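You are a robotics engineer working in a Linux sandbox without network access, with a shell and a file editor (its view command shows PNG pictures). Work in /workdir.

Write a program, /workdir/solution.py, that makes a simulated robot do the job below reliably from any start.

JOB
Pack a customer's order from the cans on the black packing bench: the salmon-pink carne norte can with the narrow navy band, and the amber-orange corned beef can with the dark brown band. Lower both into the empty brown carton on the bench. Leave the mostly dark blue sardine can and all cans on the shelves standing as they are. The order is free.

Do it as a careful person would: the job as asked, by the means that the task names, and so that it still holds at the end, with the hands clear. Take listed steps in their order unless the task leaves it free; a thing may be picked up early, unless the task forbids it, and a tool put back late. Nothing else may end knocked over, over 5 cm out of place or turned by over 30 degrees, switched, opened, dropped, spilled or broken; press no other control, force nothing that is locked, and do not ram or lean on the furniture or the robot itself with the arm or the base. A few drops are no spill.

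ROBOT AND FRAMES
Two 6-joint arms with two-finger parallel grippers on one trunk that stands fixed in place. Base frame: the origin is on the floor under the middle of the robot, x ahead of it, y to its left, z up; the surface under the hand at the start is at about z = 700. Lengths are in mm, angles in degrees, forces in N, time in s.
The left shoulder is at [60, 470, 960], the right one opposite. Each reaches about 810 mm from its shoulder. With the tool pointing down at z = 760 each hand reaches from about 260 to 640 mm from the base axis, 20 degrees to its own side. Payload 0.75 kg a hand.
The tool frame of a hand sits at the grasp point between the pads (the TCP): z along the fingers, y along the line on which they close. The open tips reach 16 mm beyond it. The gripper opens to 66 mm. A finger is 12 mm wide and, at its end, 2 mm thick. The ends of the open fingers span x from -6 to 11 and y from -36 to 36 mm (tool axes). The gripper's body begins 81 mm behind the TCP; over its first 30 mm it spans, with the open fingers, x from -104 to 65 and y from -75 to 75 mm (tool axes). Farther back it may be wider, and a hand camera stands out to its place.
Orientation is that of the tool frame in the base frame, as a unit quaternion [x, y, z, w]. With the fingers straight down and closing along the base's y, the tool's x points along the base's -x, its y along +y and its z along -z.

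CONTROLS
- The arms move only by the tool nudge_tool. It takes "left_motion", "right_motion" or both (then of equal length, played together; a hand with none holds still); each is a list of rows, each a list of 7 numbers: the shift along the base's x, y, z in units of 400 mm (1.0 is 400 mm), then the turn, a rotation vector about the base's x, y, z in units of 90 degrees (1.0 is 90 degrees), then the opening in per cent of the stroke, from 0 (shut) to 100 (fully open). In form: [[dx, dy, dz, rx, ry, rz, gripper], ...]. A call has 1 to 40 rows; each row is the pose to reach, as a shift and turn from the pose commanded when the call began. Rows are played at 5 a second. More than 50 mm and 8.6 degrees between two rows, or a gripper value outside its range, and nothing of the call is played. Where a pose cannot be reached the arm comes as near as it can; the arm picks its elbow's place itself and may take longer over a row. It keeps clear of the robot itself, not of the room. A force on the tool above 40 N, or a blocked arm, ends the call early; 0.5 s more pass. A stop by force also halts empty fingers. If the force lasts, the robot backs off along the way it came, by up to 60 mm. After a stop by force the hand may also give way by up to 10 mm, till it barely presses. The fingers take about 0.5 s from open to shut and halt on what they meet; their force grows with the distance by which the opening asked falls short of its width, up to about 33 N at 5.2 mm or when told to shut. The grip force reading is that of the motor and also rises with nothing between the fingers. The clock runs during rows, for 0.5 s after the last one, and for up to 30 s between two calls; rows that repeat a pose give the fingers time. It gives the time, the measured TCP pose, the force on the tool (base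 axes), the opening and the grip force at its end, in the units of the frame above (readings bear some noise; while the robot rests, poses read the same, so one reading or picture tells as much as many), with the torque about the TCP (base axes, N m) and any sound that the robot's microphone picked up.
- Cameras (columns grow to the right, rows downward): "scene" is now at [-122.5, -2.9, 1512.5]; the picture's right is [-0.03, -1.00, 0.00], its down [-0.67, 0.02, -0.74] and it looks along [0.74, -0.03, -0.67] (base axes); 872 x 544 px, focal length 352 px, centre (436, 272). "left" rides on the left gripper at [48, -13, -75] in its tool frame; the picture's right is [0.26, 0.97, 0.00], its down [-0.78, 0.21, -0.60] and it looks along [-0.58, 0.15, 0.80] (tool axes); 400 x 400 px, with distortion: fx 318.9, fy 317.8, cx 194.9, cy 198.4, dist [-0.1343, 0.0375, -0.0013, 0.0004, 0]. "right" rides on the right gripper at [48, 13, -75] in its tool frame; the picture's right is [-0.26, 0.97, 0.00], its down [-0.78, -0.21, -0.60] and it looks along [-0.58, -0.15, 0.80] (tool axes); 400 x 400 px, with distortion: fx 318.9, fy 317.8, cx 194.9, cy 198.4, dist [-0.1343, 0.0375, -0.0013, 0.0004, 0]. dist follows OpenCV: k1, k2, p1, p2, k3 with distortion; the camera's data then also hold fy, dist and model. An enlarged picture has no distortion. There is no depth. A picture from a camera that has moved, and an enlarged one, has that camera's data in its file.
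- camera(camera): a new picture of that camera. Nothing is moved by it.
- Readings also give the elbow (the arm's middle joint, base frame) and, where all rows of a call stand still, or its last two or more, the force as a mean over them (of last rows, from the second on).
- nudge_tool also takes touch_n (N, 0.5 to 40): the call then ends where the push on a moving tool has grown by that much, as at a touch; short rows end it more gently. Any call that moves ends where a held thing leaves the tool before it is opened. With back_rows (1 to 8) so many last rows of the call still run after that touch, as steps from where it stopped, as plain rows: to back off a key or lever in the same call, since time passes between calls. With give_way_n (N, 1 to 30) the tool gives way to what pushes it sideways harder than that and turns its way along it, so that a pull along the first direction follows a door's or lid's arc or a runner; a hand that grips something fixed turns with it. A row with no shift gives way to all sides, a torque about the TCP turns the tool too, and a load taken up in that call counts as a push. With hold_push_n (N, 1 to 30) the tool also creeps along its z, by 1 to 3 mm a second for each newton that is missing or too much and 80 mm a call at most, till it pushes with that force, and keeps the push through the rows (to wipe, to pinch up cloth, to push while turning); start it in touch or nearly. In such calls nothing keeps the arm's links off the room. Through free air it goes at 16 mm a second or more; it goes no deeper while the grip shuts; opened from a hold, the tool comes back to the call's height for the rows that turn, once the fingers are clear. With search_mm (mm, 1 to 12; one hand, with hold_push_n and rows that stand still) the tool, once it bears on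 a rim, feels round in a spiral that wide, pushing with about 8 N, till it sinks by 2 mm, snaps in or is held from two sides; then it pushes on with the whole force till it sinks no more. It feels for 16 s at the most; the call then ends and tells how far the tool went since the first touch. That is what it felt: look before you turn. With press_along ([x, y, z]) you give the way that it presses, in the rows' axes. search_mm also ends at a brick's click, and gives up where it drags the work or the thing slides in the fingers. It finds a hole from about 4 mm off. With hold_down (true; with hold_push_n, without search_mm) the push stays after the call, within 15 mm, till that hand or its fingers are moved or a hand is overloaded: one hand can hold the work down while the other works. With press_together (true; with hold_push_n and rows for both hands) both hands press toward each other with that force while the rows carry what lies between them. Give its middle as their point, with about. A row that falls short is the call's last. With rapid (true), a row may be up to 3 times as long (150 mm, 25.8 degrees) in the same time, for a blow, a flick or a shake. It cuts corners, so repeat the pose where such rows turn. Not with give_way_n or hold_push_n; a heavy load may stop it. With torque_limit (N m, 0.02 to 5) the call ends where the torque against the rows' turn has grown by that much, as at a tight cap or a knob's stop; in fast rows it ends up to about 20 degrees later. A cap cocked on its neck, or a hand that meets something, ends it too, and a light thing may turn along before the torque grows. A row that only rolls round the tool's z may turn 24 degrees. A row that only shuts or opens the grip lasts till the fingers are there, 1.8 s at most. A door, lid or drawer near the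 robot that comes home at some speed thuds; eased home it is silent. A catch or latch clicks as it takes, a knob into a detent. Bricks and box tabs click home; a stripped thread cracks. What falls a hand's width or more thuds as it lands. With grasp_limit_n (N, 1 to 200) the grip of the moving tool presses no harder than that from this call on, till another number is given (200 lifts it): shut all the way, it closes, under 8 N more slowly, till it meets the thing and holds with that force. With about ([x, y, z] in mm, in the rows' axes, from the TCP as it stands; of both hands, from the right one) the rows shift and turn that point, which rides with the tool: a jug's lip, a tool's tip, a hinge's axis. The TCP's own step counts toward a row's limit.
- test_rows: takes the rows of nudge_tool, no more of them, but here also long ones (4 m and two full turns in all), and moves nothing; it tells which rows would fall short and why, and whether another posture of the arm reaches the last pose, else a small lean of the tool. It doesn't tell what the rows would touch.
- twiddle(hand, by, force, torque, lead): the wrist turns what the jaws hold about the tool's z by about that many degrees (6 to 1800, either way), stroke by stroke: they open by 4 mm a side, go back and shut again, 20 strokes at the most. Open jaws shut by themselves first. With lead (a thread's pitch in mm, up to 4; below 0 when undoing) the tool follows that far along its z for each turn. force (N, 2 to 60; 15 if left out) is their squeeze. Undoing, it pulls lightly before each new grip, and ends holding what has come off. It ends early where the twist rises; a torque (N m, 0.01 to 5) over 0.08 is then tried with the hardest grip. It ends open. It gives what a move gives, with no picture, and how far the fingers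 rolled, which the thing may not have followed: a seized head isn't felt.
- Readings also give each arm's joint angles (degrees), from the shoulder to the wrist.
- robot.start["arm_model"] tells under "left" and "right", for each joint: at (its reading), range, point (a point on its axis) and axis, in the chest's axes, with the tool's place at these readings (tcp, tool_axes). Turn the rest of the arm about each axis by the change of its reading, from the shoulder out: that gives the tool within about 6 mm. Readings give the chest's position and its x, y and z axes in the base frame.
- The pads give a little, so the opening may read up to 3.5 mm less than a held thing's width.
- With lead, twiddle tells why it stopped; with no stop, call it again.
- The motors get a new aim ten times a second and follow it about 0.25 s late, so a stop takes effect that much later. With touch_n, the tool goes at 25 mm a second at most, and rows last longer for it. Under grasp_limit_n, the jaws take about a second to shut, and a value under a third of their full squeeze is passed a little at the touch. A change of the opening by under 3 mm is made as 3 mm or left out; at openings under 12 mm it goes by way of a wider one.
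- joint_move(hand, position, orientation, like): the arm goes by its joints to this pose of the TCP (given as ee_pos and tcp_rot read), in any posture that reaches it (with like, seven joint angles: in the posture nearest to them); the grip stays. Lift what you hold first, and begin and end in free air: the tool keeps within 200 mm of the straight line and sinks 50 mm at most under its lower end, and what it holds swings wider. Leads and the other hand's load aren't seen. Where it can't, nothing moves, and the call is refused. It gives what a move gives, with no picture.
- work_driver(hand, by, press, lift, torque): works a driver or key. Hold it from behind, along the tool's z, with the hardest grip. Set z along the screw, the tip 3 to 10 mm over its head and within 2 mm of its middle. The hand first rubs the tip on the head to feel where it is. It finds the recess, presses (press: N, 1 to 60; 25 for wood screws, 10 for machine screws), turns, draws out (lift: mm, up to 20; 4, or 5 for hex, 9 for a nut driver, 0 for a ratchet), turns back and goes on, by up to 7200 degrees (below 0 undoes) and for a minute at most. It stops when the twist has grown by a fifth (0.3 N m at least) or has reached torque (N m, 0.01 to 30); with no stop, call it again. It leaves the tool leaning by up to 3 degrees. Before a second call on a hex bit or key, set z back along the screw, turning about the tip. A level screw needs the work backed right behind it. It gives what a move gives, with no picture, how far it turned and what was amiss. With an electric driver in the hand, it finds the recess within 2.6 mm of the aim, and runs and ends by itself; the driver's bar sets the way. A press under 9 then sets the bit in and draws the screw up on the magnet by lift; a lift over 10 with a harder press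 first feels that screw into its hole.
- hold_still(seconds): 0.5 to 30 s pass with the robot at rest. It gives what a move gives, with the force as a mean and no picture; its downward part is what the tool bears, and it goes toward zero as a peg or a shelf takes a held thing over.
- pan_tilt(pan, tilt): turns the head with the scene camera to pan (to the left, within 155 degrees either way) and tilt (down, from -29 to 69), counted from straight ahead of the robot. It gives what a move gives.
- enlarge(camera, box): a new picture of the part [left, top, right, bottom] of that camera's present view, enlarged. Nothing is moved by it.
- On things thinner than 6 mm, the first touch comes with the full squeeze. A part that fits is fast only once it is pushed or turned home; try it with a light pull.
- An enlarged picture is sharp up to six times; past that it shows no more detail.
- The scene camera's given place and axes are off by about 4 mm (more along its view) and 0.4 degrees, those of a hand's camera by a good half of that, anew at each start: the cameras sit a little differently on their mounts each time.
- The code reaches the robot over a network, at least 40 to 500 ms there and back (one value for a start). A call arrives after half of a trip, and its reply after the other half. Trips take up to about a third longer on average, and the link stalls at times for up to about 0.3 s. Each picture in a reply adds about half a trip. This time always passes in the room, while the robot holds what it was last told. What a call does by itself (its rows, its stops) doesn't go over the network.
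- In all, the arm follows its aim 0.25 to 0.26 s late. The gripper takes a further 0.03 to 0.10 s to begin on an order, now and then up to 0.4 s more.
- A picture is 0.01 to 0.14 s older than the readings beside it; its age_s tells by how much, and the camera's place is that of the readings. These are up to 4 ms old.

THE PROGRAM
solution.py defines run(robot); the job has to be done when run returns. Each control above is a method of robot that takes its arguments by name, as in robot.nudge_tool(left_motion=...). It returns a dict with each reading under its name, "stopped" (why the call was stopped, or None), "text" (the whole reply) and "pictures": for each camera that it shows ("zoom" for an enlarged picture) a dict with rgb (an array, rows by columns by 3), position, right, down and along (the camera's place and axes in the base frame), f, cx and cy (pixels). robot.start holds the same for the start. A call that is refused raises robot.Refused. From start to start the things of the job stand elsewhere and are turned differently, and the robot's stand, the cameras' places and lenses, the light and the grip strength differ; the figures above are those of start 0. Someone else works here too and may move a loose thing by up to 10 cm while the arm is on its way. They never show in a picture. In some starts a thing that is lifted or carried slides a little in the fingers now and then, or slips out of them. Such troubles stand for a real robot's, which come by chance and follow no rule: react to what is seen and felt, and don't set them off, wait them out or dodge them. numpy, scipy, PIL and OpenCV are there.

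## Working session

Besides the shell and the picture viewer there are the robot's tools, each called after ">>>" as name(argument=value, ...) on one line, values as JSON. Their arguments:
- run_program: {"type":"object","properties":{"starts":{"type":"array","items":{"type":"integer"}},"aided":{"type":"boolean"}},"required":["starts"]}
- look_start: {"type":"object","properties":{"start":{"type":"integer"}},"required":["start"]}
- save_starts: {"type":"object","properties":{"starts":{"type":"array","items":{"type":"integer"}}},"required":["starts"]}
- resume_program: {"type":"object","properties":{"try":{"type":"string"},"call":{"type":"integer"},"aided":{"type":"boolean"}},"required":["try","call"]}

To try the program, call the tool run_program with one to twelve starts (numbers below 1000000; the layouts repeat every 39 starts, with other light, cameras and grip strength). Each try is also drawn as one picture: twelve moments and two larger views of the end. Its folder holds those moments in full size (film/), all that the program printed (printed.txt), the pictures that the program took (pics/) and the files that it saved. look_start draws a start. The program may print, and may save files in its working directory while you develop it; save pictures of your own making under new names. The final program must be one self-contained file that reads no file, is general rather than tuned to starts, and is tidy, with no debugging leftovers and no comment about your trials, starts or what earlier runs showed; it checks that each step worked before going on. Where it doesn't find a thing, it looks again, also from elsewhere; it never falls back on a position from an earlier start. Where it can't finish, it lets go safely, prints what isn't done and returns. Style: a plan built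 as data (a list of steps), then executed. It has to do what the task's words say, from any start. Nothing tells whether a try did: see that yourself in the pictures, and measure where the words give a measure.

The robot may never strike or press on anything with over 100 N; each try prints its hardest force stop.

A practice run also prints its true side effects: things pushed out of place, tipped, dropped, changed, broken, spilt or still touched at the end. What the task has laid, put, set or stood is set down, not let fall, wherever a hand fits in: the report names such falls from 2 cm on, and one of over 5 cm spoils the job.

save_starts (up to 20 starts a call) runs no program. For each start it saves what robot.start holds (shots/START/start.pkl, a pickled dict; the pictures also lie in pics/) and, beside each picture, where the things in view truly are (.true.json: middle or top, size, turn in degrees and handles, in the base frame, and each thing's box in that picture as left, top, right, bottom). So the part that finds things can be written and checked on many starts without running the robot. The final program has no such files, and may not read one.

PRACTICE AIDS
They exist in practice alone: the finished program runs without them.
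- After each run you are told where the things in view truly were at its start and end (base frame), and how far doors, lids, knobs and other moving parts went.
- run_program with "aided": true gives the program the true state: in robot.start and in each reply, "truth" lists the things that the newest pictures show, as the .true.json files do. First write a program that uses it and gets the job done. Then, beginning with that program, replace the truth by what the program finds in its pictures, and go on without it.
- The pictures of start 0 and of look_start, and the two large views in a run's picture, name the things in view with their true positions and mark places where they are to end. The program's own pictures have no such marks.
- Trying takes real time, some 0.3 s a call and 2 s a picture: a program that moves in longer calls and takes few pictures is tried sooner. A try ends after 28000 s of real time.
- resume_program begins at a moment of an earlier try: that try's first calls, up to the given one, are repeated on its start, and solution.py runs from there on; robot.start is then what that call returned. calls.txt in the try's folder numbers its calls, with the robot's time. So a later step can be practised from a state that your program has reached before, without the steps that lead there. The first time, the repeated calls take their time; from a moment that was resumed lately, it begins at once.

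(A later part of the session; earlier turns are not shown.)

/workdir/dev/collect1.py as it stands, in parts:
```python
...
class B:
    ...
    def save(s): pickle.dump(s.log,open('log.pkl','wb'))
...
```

>>> run_program(starts=[29,30,31,32,33,34,35,36,37,38])

```text
start 29: the program ran to its end; ended at 766 s after 470 calls; force stops 0; side effects: can top on the floor; can top was dropped, not set down; picture: runs/025_start29/film.png
truly, at the start (base frame, mm): carne norte can middle [587.0, 260.0, 744.0], turned -155.0 degrees; can carton top [436.0, -77.0, 704.0], turned -90.0 degrees; corned beef can middle [607.0, -338.0, 744.0], turned 150.0 degrees; can carton front flap middle [317.0, -85.0, 833.0], turned to 252.0 degrees (shut 0.0, open 130.0); can carton right flap middle [440.0, -268.0, 838.0], turned to 232.0 degrees (shut 0.0, open 130.0); can carton left flap middle [411.0, 112.0, 833.0], turned to 245.0 degrees (shut 0.0, open 130.0); can carton back flap middle [524.0, -56.0, 835.0], turned to 245.0 degrees (shut 0.0, open 130.0); can carton middle [414.0, -90.0, 786.0], turned -90.0 degrees
truly, at the end (base frame, mm): carne norte can middle [426.0, -4.0, 748.0], turned -160.0 degrees; corned beef can middle [732.0, -236.0, 27.0], turned 164.0 degrees
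truly, parts that move: can carton front flap turns from 0 (shut) to 130 (open) degrees: 252 at the start, 252 to 252 on the way, 252 at the end; can carton right flap turns from 0 (shut) to 130 (open) degrees: 232 at the start, 232 to 232 on the way, 232 at the end; can carton left flap turns from 0 (shut) to 130 (open) degrees: 245 at the start, 245 to 245 on the way, 245 at the end; can carton back flap turns from 0 (shut) to 130 (open) degrees: 245 at the start, 245 to 245 on the way, 245 at the end; snack carton front flap turns from 0 (shut) to 130 (open) degrees: 250 at the start, 250 to 250 on the way, 250 at the end; snack carton left flap turns from 0 (shut) to 130 (open) degrees: 250 at the start, 250 to 250 on the way, 250 at the end; snack carton right flap turns from 0 (shut) to 130 (open) degrees: 184 at the start, 184 to 184 on the way, 184 at the end
The carne norte can: it has slipped out of the fingers.
The carne norte can: it is not in the carton yet.
The carne norte can: it is not in the carton yet.
The corned beef can: it has slipped out of the fingers.
The corned beef can: it is not in sight.
The corned beef can: it is not in sight.
The corned beef can: it is not in sight.
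The corned beef can: it is not in sight.
The corned beef can: it is not in sight.
The corned beef can: it is not in sight.
The corned beef can: it is not in sight.
The corned beef can: it is not in sight.
The corned beef can: it is not in sight.
The corned beef can: it is not in sight.
The carne norte can stands in the carton.
NOT DONE: the corned beef can is not packed.

start 30: the program ran to its end; ended at 159 s after 116 calls; force stops 0; side effects: none; picture: runs/025_start30/film.png
truly, at the start (base frame, mm): carne norte can middle [492.0, 307.0, 744.0], turned 10.0 degrees; can carton top [387.0, 23.0, 704.0], turned -90.0 degrees; corned beef can middle [529.0, -160.0, 744.0], turned -112.0 degrees; can carton left flap middle [361.0, 212.0, 833.0], turned to 245.0 degrees (shut 0.0, open 130.0); can carton front flap middle [267.0, 15.0, 833.0], turned to 252.0 degrees (shut 0.0, open 130.0); can carton right flap middle [390.0, -168.0, 838.0], turned to 232.0 degrees (shut 0.0, open 130.0); can carton back flap middle [474.0, 44.0, 835.0], turned to 245.0 degrees (shut 0.0, open 130.0); can carton middle [364.0, 10.0, 786.0], turned -90.0 degrees; corn chip bag middle [698.0, 245.0, 887.0], turned 101.0 degrees; snack carton front flap middle [616.0, 343.0, 792.0], turned to 250.0 degrees (shut 0.0, open 130.0); cheese puff bag middle [681.0, 338.0, 877.0], turned -97.0 degrees; corn chip bag middle [696.0, 255.0, 846.0], turned 90.0 degrees
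truly, at the end (base frame, mm): carne norte can middle [382.0, 82.0, 748.0], turned 35.0 degrees; corned beef can middle [396.0, -39.0, 748.0], turned 129.0 degrees; tomato sardine can middle [500.0, 480.0, 744.0], turned -90.0 degrees
truly, parts that move: can carton left flap turns from 0 (shut) to 130 (open) degrees: 245 at the start, 245 to 245 on the way, 245 at the end; can carton front flap turns from 0 (shut) to 130 (open) degrees: 252 at the start, 252 to 252 on the way, 252 at the end; can carton right flap turns from 0 (shut) to 130 (open) degrees: 232 at the start, 232 to 232 on the way, 232 at the end; can carton back flap turns from 0 (shut) to 130 (open) degrees: 245 at the start, 245 to 245 on the way, 245 at the end; snack carton front flap turns from 0 (shut) to 130 (open) degrees: 250 at the start, 250 to 250 on the way, 250 at the end; snack carton left flap turns from 0 (shut) to 130 (open) degrees: 250 at the start, 250 to 250 on the way, 250 at the end; snack carton right flap turns from 0 (shut) to 130 (open) degrees: 184 at the start, 184 to 184 on the way, 184 at the end
The carne norte can stands in the carton.
The corned beef can stands in the carton.

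start 31: the program ran to its end; ended at 133 s after 107 calls; force stops 0; side effects: none; picture: runs/025_start31/film.png
truly, at the start (base frame, mm): carne norte can middle [566.0, 173.0, 744.0], turned -43.0 degrees; can carton top [436.0, -76.0, 704.0], turned -90.0 degrees; corned beef can middle [634.0, -329.0, 744.0], turned 52.0 degrees; can carton front flap middle [317.0, -84.0, 833.0], turned to 252.0 degrees (shut 0.0, open 130.0); can carton left flap middle [411.0, 112.0, 833.0], turned to 245.0 degrees (shut 0.0, open 130.0); can carton right flap middle [440.0, -267.0, 838.0], turned to 232.0 degrees (shut 0.0, open 130.0); can carton back flap middle [524.0, -56.0, 835.0], turned to 245.0 degrees (shut 0.0, open 130.0); can carton middle [414.0, -90.0, 786.0], turned -90.0 degrees
truly, at the end (base frame, mm): carne norte can middle [447.0, -19.0, 748.0], turned 21.0 degrees; can carton top [437.0, -76.0, 704.0], turned -90.0 degrees; corned beef can middle [452.0, -139.0, 748.0], turned 47.0 degrees
truly, parts that move: can carton front flap turns from 0 (shut) to 130 (open) degrees: 252 at the start, 252 to 252 on the way, 252 at the end; can carton left flap turns from 0 (shut) to 130 (open) degrees: 245 at the start, 245 to 245 on the way, 245 at the end; can carton right flap turns from 0 (shut) to 130 (open) degrees: 232 at the start, 232 to 232 on the way, 232 at the end; can carton back flap turns from 0 (shut) to 130 (open) degrees: 245 at the start, 245 to 245 on the way, 245 at the end; snack carton front flap turns from 0 (shut) to 130 (open) degrees: 250 at the start, 250 to 250 on the way, 250 at the end; snack carton left flap turns from 0 (shut) to 130 (open) degrees: 250 at the start, 250 to 250 on the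 way, 250 at the end; snack carton right flap turns from 0 (shut) to 130 (open) degrees: 184 at the start, 184 to 184 on the way, 184 at the end
The carne norte can stands in the carton.
The corned beef can stands in the carton.

start 32: the program ran to its end; ended at 132 s after 106 calls; force stops 0; side effects: none; picture: runs/025_start32/film.png
truly, at the start (base frame, mm): carne norte can middle [621.0, 259.0, 744.0], turned 156.0 degrees; can carton top [486.0, -27.0, 704.0], turned -90.0 degrees; corned beef can middle [628.0, -259.0, 744.0], turned -127.0 degrees; can carton front flap middle [367.0, -35.0, 833.0], turned to 252.0 degrees (shut 0.0, open 130.0); can carton right flap middle [490.0, -218.0, 838.0], turned to 232.0 degrees (shut 0.0, open 130.0); can carton middle [464.0, -40.0, 786.0], turned -90.0 degrees; can carton back flap middle [574.0, -6.0, 835.0], turned to 245.0 degrees (shut 0.0, open 130.0); can carton left flap middle [461.0, 162.0, 833.0], turned to 245.0 degrees (shut 0.0, open 130.0)
truly, at the end (base frame, mm): carne norte can middle [489.0, 28.0, 748.0], turned 155.0 degrees; can carton top [487.0, -27.0, 704.0], turned -90.0 degrees; corned beef can middle [491.0, -86.0, 748.0], turned -115.0 degrees
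truly, parts that move: can carton front flap turns from 0 (shut) to 130 (open) degrees: 252 at the start, 252 to 252 on the way, 252 at the end; can carton right flap turns from 0 (shut) to 130 (open) degrees: 232 at the start, 232 to 232 on the way, 232 at the end; can carton back flap turns from 0 (shut) to 130 (open) degrees: 245 at the start, 245 to 245 on the way, 245 at the end; can carton left flap turns from 0 (shut) to 130 (open) degrees: 245 at the start, 245 to 245 on the way, 245 at the end; snack carton front flap turns from 0 (shut) to 130 (open) degrees: 250 at the start, 250 to 250 on the way, 250 at the end; snack carton right flap turns from 0 (shut) to 130 (open) degrees: 184 at the start, 184 to 184 on the way, 184 at the end
The carne norte can stands in the carton.
The corned beef can stands in the carton.

start 33: the program ran to its end; ended at 153 s after 116 calls; force stops 0; side effects: none; picture: runs/025_start33/film.png
truly, at the start (base frame, mm): carne norte can middle [596.0, 276.0, 744.0], turned 30.0 degrees; can carton top [436.0, -26.0, 704.0], turned -90.0 degrees; corned beef can middle [508.0, -290.0, 744.0], turned 78.0 degrees; can carton front flap middle [317.0, -34.0, 833.0], turned to 252.0 degrees (shut 0.0, open 130.0); can carton left flap middle [411.0, 162.0, 833.0], turned to 245.0 degrees (shut 0.0, open 130.0); can carton right flap middle [440.0, -217.0, 838.0], turned to 232.0 degrees (shut 0.0, open 130.0); can carton back flap middle [524.0, -6.0, 835.0], turned to 245.0 degrees (shut 0.0, open 130.0); can carton middle [414.0, -40.0, 786.0], turned -90.0 degrees
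truly, at the end (base frame, mm): carne norte can middle [434.0, 30.0, 748.0], turned 20.0 degrees; can carton top [437.0, -26.0, 704.0], turned -90.0 degrees; corned beef can middle [466.0, -92.0, 748.0], turned -10.0 degrees
truly, parts that move: can carton front flap turns from 0 (shut) to 130 (open) degrees: 252 at the start, 252 to 252 on the way, 252 at the end; can carton left flap turns from 0 (shut) to 130 (open) degrees: 245 at the start, 245 to 245 on the way, 245 at the end; can carton right flap turns from 0 (shut) to 130 (open) degrees: 232 at the start, 232 to 232 on the way, 232 at the end; can carton back flap turns from 0 (shut) to 130 (open) degrees: 245 at the start, 245 to 245.1 on the way, 245.1 at the end; snack carton front flap turns from 0 (shut) to 130 (open) degrees: 250 at the start, 250 to 250 on the way, 250 at the end; snack carton right flap turns from 0 (shut) to 130 (open) degrees: 184 at the start, 184 to 184 on the way, 184 at the end
The carne norte can stands in the carton.
The corned beef can stands in the carton.

start 34: the program ran to its end; ended at 178 s after 124 calls; force stops 0; side effects: none; picture: runs/025_start34/film.png
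truly, at the start (base frame, mm): carne norte can middle [647.0, 267.0, 744.0], turned -58.0 degrees; corned beef can middle [665.0, -285.0, 744.0], turned 39.0 degrees; can carton front flap middle [367.0, -34.0, 833.0], turned to 252.0 degrees (shut 0.0, open 130.0); can carton left flap middle [461.0, 162.0, 833.0], turned to 245.0 degrees (shut 0.0, open 130.0); can carton right flap middle [490.0, -217.0, 838.0], turned to 232.0 degrees (shut 0.0, open 130.0); can carton middle [464.0, -40.0, 786.0], turned -90.0 degrees; can carton back flap middle [574.0, -6.0, 835.0], turned to 245.0 degrees (shut 0.0, open 130.0)
truly, at the end (base frame, mm): carne norte can middle [483.0, 28.0, 748.0], turned -85.0 degrees; corned beef can middle [492.0, -86.0, 748.0], turned 43.0 degrees
truly, parts that move: can carton front flap turns from 0 (shut) to 130 (open) degrees: 252 at the start, 252 to 252 on the way, 252 at the end; can carton left flap turns from 0 (shut) to 130 (open) degrees: 245 at the start, 245 to 245 on the way, 245 at the end; can carton right flap turns from 0 (shut) to 130 (open) degrees: 232 at the start, 232 to 232 on the way, 232 at the end; can carton back flap turns from 0 (shut) to 130 (open) degrees: 245 at the start, 245 to 245 on the way, 245 at the end; snack carton front flap turns from 0 (shut) to 130 (open) degrees: 250 at the start, 250 to 250 on the way, 250 at the end; snack carton right flap turns from 0 (shut) to 130 (open) degrees: 184 at the start, 184 to 184 on the way, 184 at the end
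The corned beef can: it is no longer where it was.
The carne norte can stands in the carton.
The corned beef can stands in the carton.

start 35: the program ran to its end; ended at 148 s after 107 calls; force stops 0; side effects: none; picture: runs/025_start35/film.png
truly, at the start (base frame, mm): carne norte can middle [543.0, 344.0, 744.0], turned -80.0 degrees; can carton top [436.0, -27.0, 704.0], turned -90.0 degrees; corned beef can middle [582.0, -339.0, 744.0], turned -134.0 degrees; can carton left flap middle [411.0, 162.0, 833.0], turned to 245.0 degrees (shut 0.0, open 130.0); can carton front flap middle [317.0, -35.0, 833.0], turned to 252.0 degrees (shut 0.0, open 130.0); can carton right flap middle [440.0, -218.0, 838.0], turned to 232.0 degrees (shut 0.0, open 130.0); can carton back flap middle [524.0, -6.0, 835.0], turned to 245.0 degrees (shut 0.0, open 130.0); can carton middle [414.0, -40.0, 786.0], turned -90.0 degrees
truly, at the end (base frame, mm): carne norte can middle [449.0, 28.0, 748.0], turned -140.0 degrees; can carton top [437.0, -27.0, 704.0], turned -90.0 degrees; corned beef can middle [456.0, -73.0, 748.0], turned -163.0 degrees
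truly, parts that move: can carton left flap turns from 0 (shut) to 130 (open) degrees: 245 at the start, 245 to 245 on the way, 245 at the end; can carton front flap turns from 0 (shut) to 130 (open) degrees: 252 at the start, 252 to 252 on the way, 252 at the end; can carton right flap turns from 0 (shut) to 130 (open) degrees: 232 at the start, 232 to 232 on the way, 232 at the end; can carton back flap turns from 0 (shut) to 130 (open) degrees: 245 at the start, 245 to 245 on the way, 245 at the end; snack carton front flap turns from 0 (shut) to 130 (open) degrees: 250 at the start, 250 to 250 on the way, 250 at the end; snack carton left flap turns from 0 (shut) to 130 (open) degrees: 250 at the start, 250 to 250 on the way, 250 at the end; snack carton right flap turns from 0 (shut) to 130 (open) degrees: 184 at the start, 184 to 184 on the way, 184 at the end
The carne norte can stands in the carton.
The corned beef can stands in the carton.

start 36: the program ran to its end; ended at 127 s after 103 calls; force stops 0; side effects: none; picture: runs/025_start36/film.png
truly, at the start (base frame, mm): carne norte can middle [519.0, 245.0, 744.0], turned -151.0 degrees; can carton top [436.0, -26.0, 704.0], turned -90.0 degrees; corned beef can middle [616.0, -345.0, 744.0], turned -82.0 degrees; can carton front flap middle [317.0, -34.0, 833.0], turned to 252.0 degrees (shut 0.0, open 130.0); can carton right flap middle [440.0, -217.0, 838.0], turned to 232.0 degrees (shut 0.0, open 130.0); can carton left flap middle [411.0, 162.0, 833.0], turned to 245.0 degrees (shut 0.0, open 130.0); can carton back flap middle [524.0, -6.0, 835.0], turned to 245.0 degrees (shut 0.0, open 130.0); can carton middle [414.0, -40.0, 786.0], turned -90.0 degrees
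truly, at the end (base frame, mm): carne norte can middle [433.0, 32.0, 748.0], turned -121.0 degrees; can carton top [437.0, -26.0, 704.0], turned -90.0 degrees; corned beef can middle [466.0, -92.0, 748.0], turned -82.0 degrees
truly, parts that move: can carton front flap turns from 0 (shut) to 130 (open) degrees: 252 at the start, 252 to 252 on the way, 252 at the end; can carton right flap turns from 0 (shut) to 130 (open) degrees: 232 at the start, 232 to 232 on the way, 232 at the end; can carton left flap turns from 0 (shut) to 130 (open) degrees: 245 at the start, 245 to 245 on the way, 245 at the end; can carton back flap turns from 0 (shut) to 130 (open) degrees: 245 at the start, 245 to 245 on the way, 245 at the end; snack carton front flap turns from 0 (shut) to 130 (open) degrees: 250 at the start, 250 to 250 on the way, 250 at the end; snack carton left flap turns from 0 (shut) to 130 (open) degrees: 250 at the start, 250 to 250 on the way, 250 at the end; snack carton right flap turns from 0 (shut) to 130 (open) degrees: 184 at the start, 184 to 184 on the way, 184 at the end
The carne norte can stands in the carton.
The corned beef can stands in the carton.

start 37: the program ran to its end; ended at 220 s after 136 calls; force stops 0; side effects: none; picture: runs/025_start37/film.png
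truly, at the start (base frame, mm): carne norte can middle [468.0, 323.0, 744.0], turned -152.0 degrees; can carton top [386.0, -26.0, 704.0], turned -90.0 degrees; corned beef can middle [509.0, -227.0, 744.0], turned -99.0 degrees; can carton left flap middle [361.0, 162.0, 833.0], turned to 245.0 degrees (shut 0.0, open 130.0); can carton right flap middle [390.0, -217.0, 838.0], turned to 232.0 degrees (shut 0.0, open 130.0); can carton front flap middle [267.0, -34.0, 833.0], turned to 252.0 degrees (shut 0.0, open 130.0); can carton back flap middle [474.0, -6.0, 835.0], turned to 245.0 degrees (shut 0.0, open 130.0); can carton middle [364.0, -40.0, 786.0], turned -90.0 degrees; corn chip bag middle [698.0, 195.0, 887.0], turned 101.0 degrees; snack carton front flap middle [616.0, 293.0, 792.0], turned to 250.0 degrees (shut 0.0, open 130.0); cheese puff bag middle [681.0, 288.0, 877.0], turned -97.0 degrees; corn chip bag middle [696.0, 205.0, 846.0], turned 90.0 degrees
truly, at the end (base frame, mm): carne norte can middle [392.0, 32.0, 748.0], turned 158.0 degrees; corned beef can middle [406.0, -86.0, 748.0], turned 147.0 degrees
truly, parts that move: can carton left flap turns from 0 (shut) to 130 (open) degrees: 245 at the start, 245 to 245 on the way, 245 at the end; can carton right flap turns from 0 (shut) to 130 (open) degrees: 232 at the start, 232 to 232 on the way, 232 at the end; can carton front flap turns from 0 (shut) to 130 (open) degrees: 252 at the start, 252 to 252 on the way, 252 at the end; can carton back flap turns from 0 (shut) to 130 (open) degrees: 245 at the start, 245 to 245 on the way, 245 at the end; snack carton front flap turns from 0 (shut) to 130 (open) degrees: 250 at the start, 250 to 250 on the way, 250 at the end;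 snack carton left flap turns from 0 (shut) to 130 (open) degrees: 250 at the start, 250 to 250 on the way, 250 at the end; snack carton right flap turns from 0 (shut) to 130 (open) degrees: 184 at the start, 184 to 184 on the way, 184 at the end
The carne norte can stands in the carton.
The corned beef can stands in the carton.

start 38: the program ran to its end; ended at 398 s after 247 calls; force stops 0; side effects: none; picture: runs/025_start38/film.png
truly, at the start (base frame, mm): carne norte can middle [513.0, 171.0, 744.0], turned 83.0 degrees; can carton top [386.0, -77.0, 704.0], turned -90.0 degrees; corned beef can middle [578.0, -374.0, 744.0], turned -175.0 degrees; can carton right flap middle [390.0, -268.0, 838.0], turned to 232.0 degrees (shut 0.0, open 130.0); can carton front flap middle [267.0, -85.0, 833.0], turned to 252.0 degrees (shut 0.0, open 130.0); marker pen middle [530.0, 600.0, 709.0], turned -65.0 degrees; can carton back flap middle [474.0, -56.0, 835.0], turned to 245.0 degrees (shut 0.0, open 130.0); can carton middle [364.0, -90.0, 786.0], turned -90.0 degrees; tomato sardine can middle [500.0, 380.0, 744.0], turned -90.0 degrees
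truly, at the end (base frame, mm): carne norte can middle [398.0, -21.0, 748.0], turned 155.0 degrees; can carton top [387.0, -76.0, 704.0], turned -90.0 degrees; corned beef can middle [414.0, -138.0, 748.0], turned 0.0 degrees; can carton right flap middle [390.0, -267.0, 838.0], turned to 232.0 degrees (shut 0.0, open 130.0)
truly, parts that move: can carton right flap turns from 0 (shut) to 130 (open) degrees: 232 at the start, 232 to 232 on the way, 232 at the end; can carton front flap turns from 0 (shut) to 130 (open) degrees: 252 at the start, 252 to 252 on the way, 252 at the end; can carton back flap turns from 0 (shut) to 130 (open) degrees: 245 at the start, 245 to 245 on the way, 245 at the end; snack carton front flap turns from 0 (shut) to 130 (open) degrees: 250 at the start, 250 to 250 on the way, 250 at the end; can carton left flap turns from 0 (shut) to 130 (open) degrees: 245 at the start, 245 to 245 on the way, 245 at the end; snack carton left flap turns from 0 (shut) to 130 (open) degrees: 250 at the start, 250 to 250 on the way, 250 at the end; snack carton right flap turns from 0 (shut) to 130 (open) degrees: 184 at the start, 184 to 184 on the way, 184 at the end
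The corned beef can: it has slipped out of the fingers.
The corned beef can: it is not in the carton yet.
The corned beef can: it has slipped out of the fingers.
The corned beef can: it is not in the carton yet.
The carne norte can stands in the carton.
The corned beef can stands in the carton.
```

```bash
cd /workdir && md5sum solution.py /tmp/solution_final_candidate.py && ls runs/025_start29 runs/025_start29/film && python - <<'EOF'
from PIL import Image, ImageDraw
import glob,re
ds=sorted(glob.glob('/workdir/runs/02[45]_start*'),key=lambda d:int(d.split('start')[1]))
W,H=380,210; M=Image.new('RGB',(4*W,5*H))
for i,d in enumerate(ds):
    im=Image.open(d+'/film.png').convert('RGB').crop((120,720,500,930))
    ImageDraw.Draw(im).text((4,2),d.split('_')[1],fill=(255,255,0))
    M.paste(im,((i%4)*W,(i//4)*H))
M.save('/workdir/pics/final_ends.png')
EOF
grep -n "" runs/025_start29/calls.txt | grep pan_tilt | head -8; cat runs/025_start29/printed.txt | head -30
```

```text
e8e6d121caec3514cd6530d680483e98  solution.py
e8e6d121caec3514cd6530d680483e98  /tmp/solution_final_candidate.py
runs/025_start29:
calls.txt
film
film.png
pics
printed.txt
solution.py

runs/025_start29/film:
00_0s.png
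01_36s.png
02_72s.png
03_124s.png
04_174s.png
05_236s.png
06_323s.png
07_426s.png
08_527s.png
09_622s.png
10_709s.png
11_766s.png
3:3 10.1 s pan_tilt
34:34 48.9 s pan_tilt
80:80 110.9 s pan_tilt
126:126 174.1 s pan_tilt
179:179 236.0 s pan_tilt
207:207 271.9 s pan_tilt
234:234 322.5 s pan_tilt
261:261 374.2 s pan_tilt
The carne norte can: it has slipped out of the fingers.
The carne norte can: it is not in the carton yet.
The carne norte can: it is not in the carton yet.
The corned beef can: it has slipped out of the fingers.
The corned beef can: it is not in sight.
The corned beef can: it is not in sight.
The corned beef can: it is not in sight.
The corned beef can: it is not in sight.
The corned beef can: it is not in sight.
The corned beef can: it is not in sight.
The corned beef can: it is not in sight.
The corned beef can: it is not in sight.
The corned beef can: it is not in sight.
The corned beef can: it is not in sight.
The carne norte can stands in the carton.
NOT DONE: the corned beef can is not packed.
```

View /workdir/runs/025_start29/film.png

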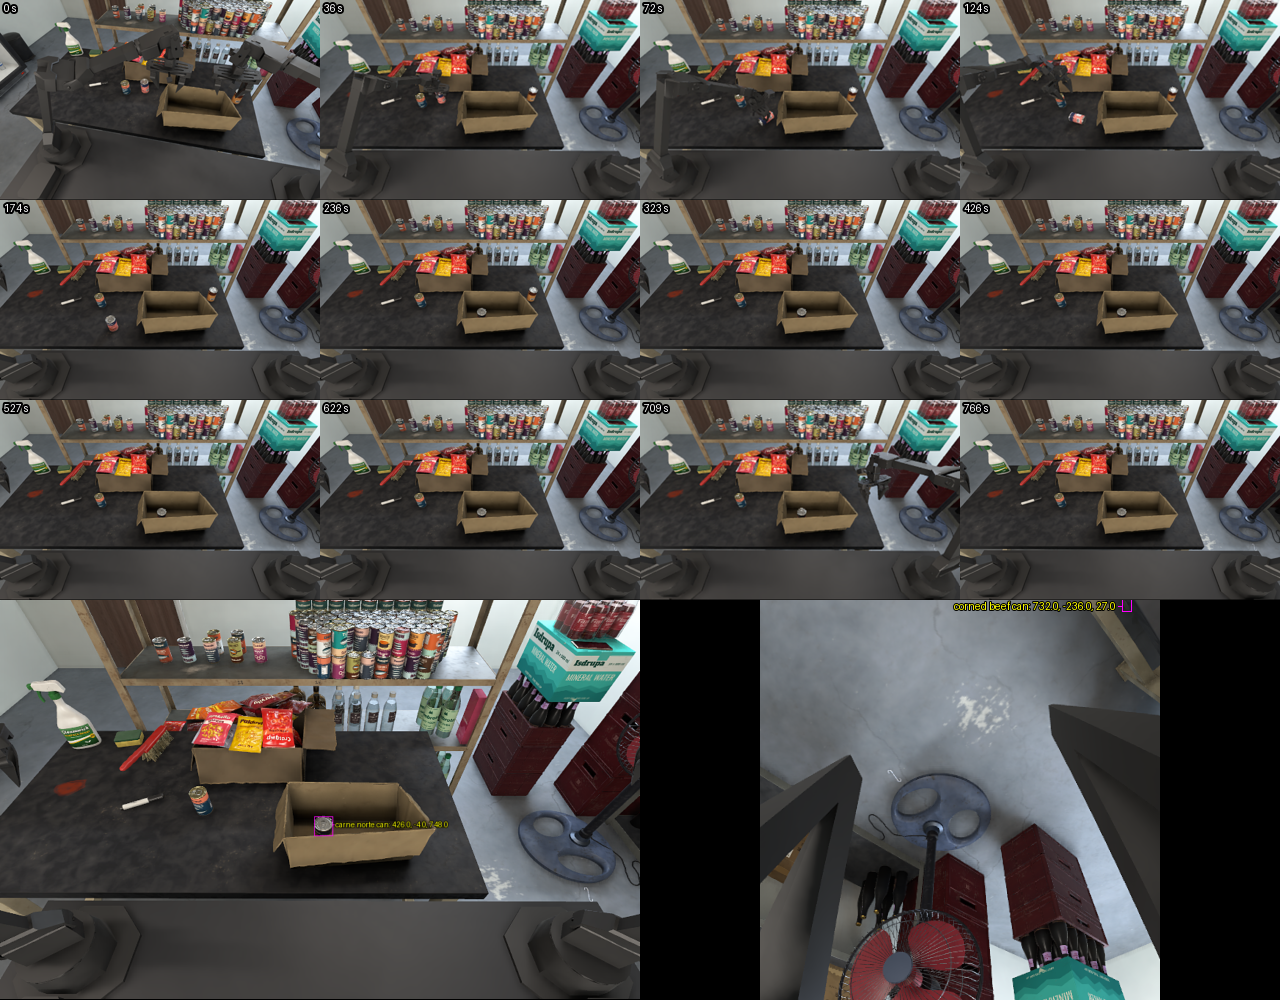

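View /workdir/pics/final_ends.png

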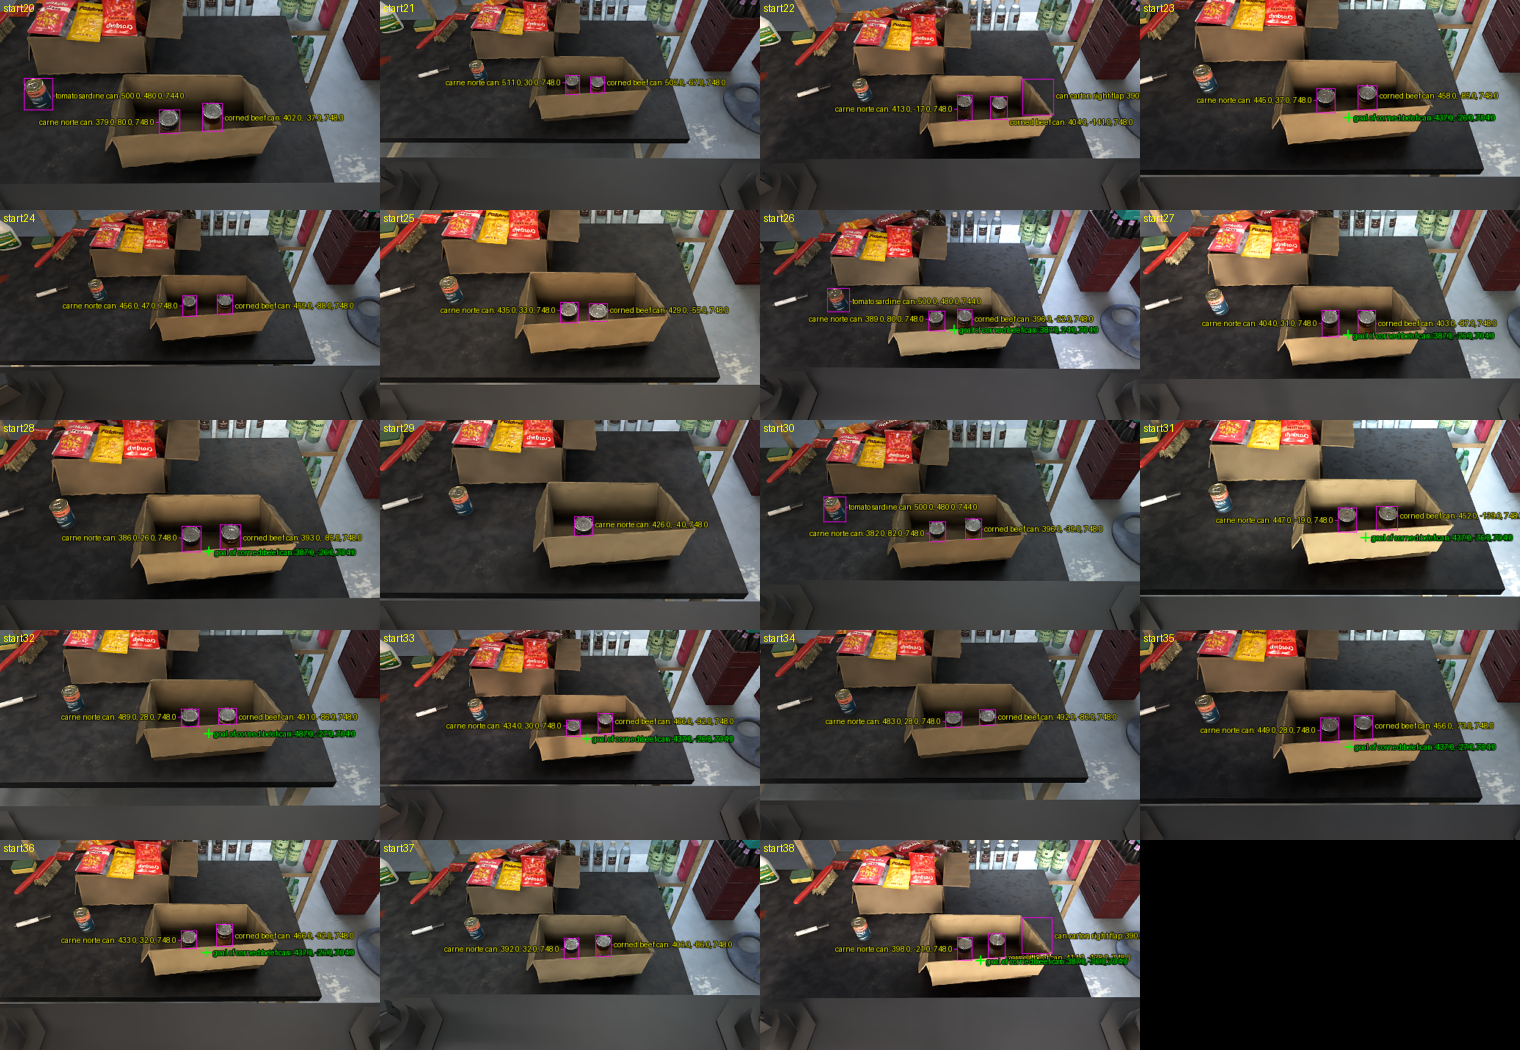

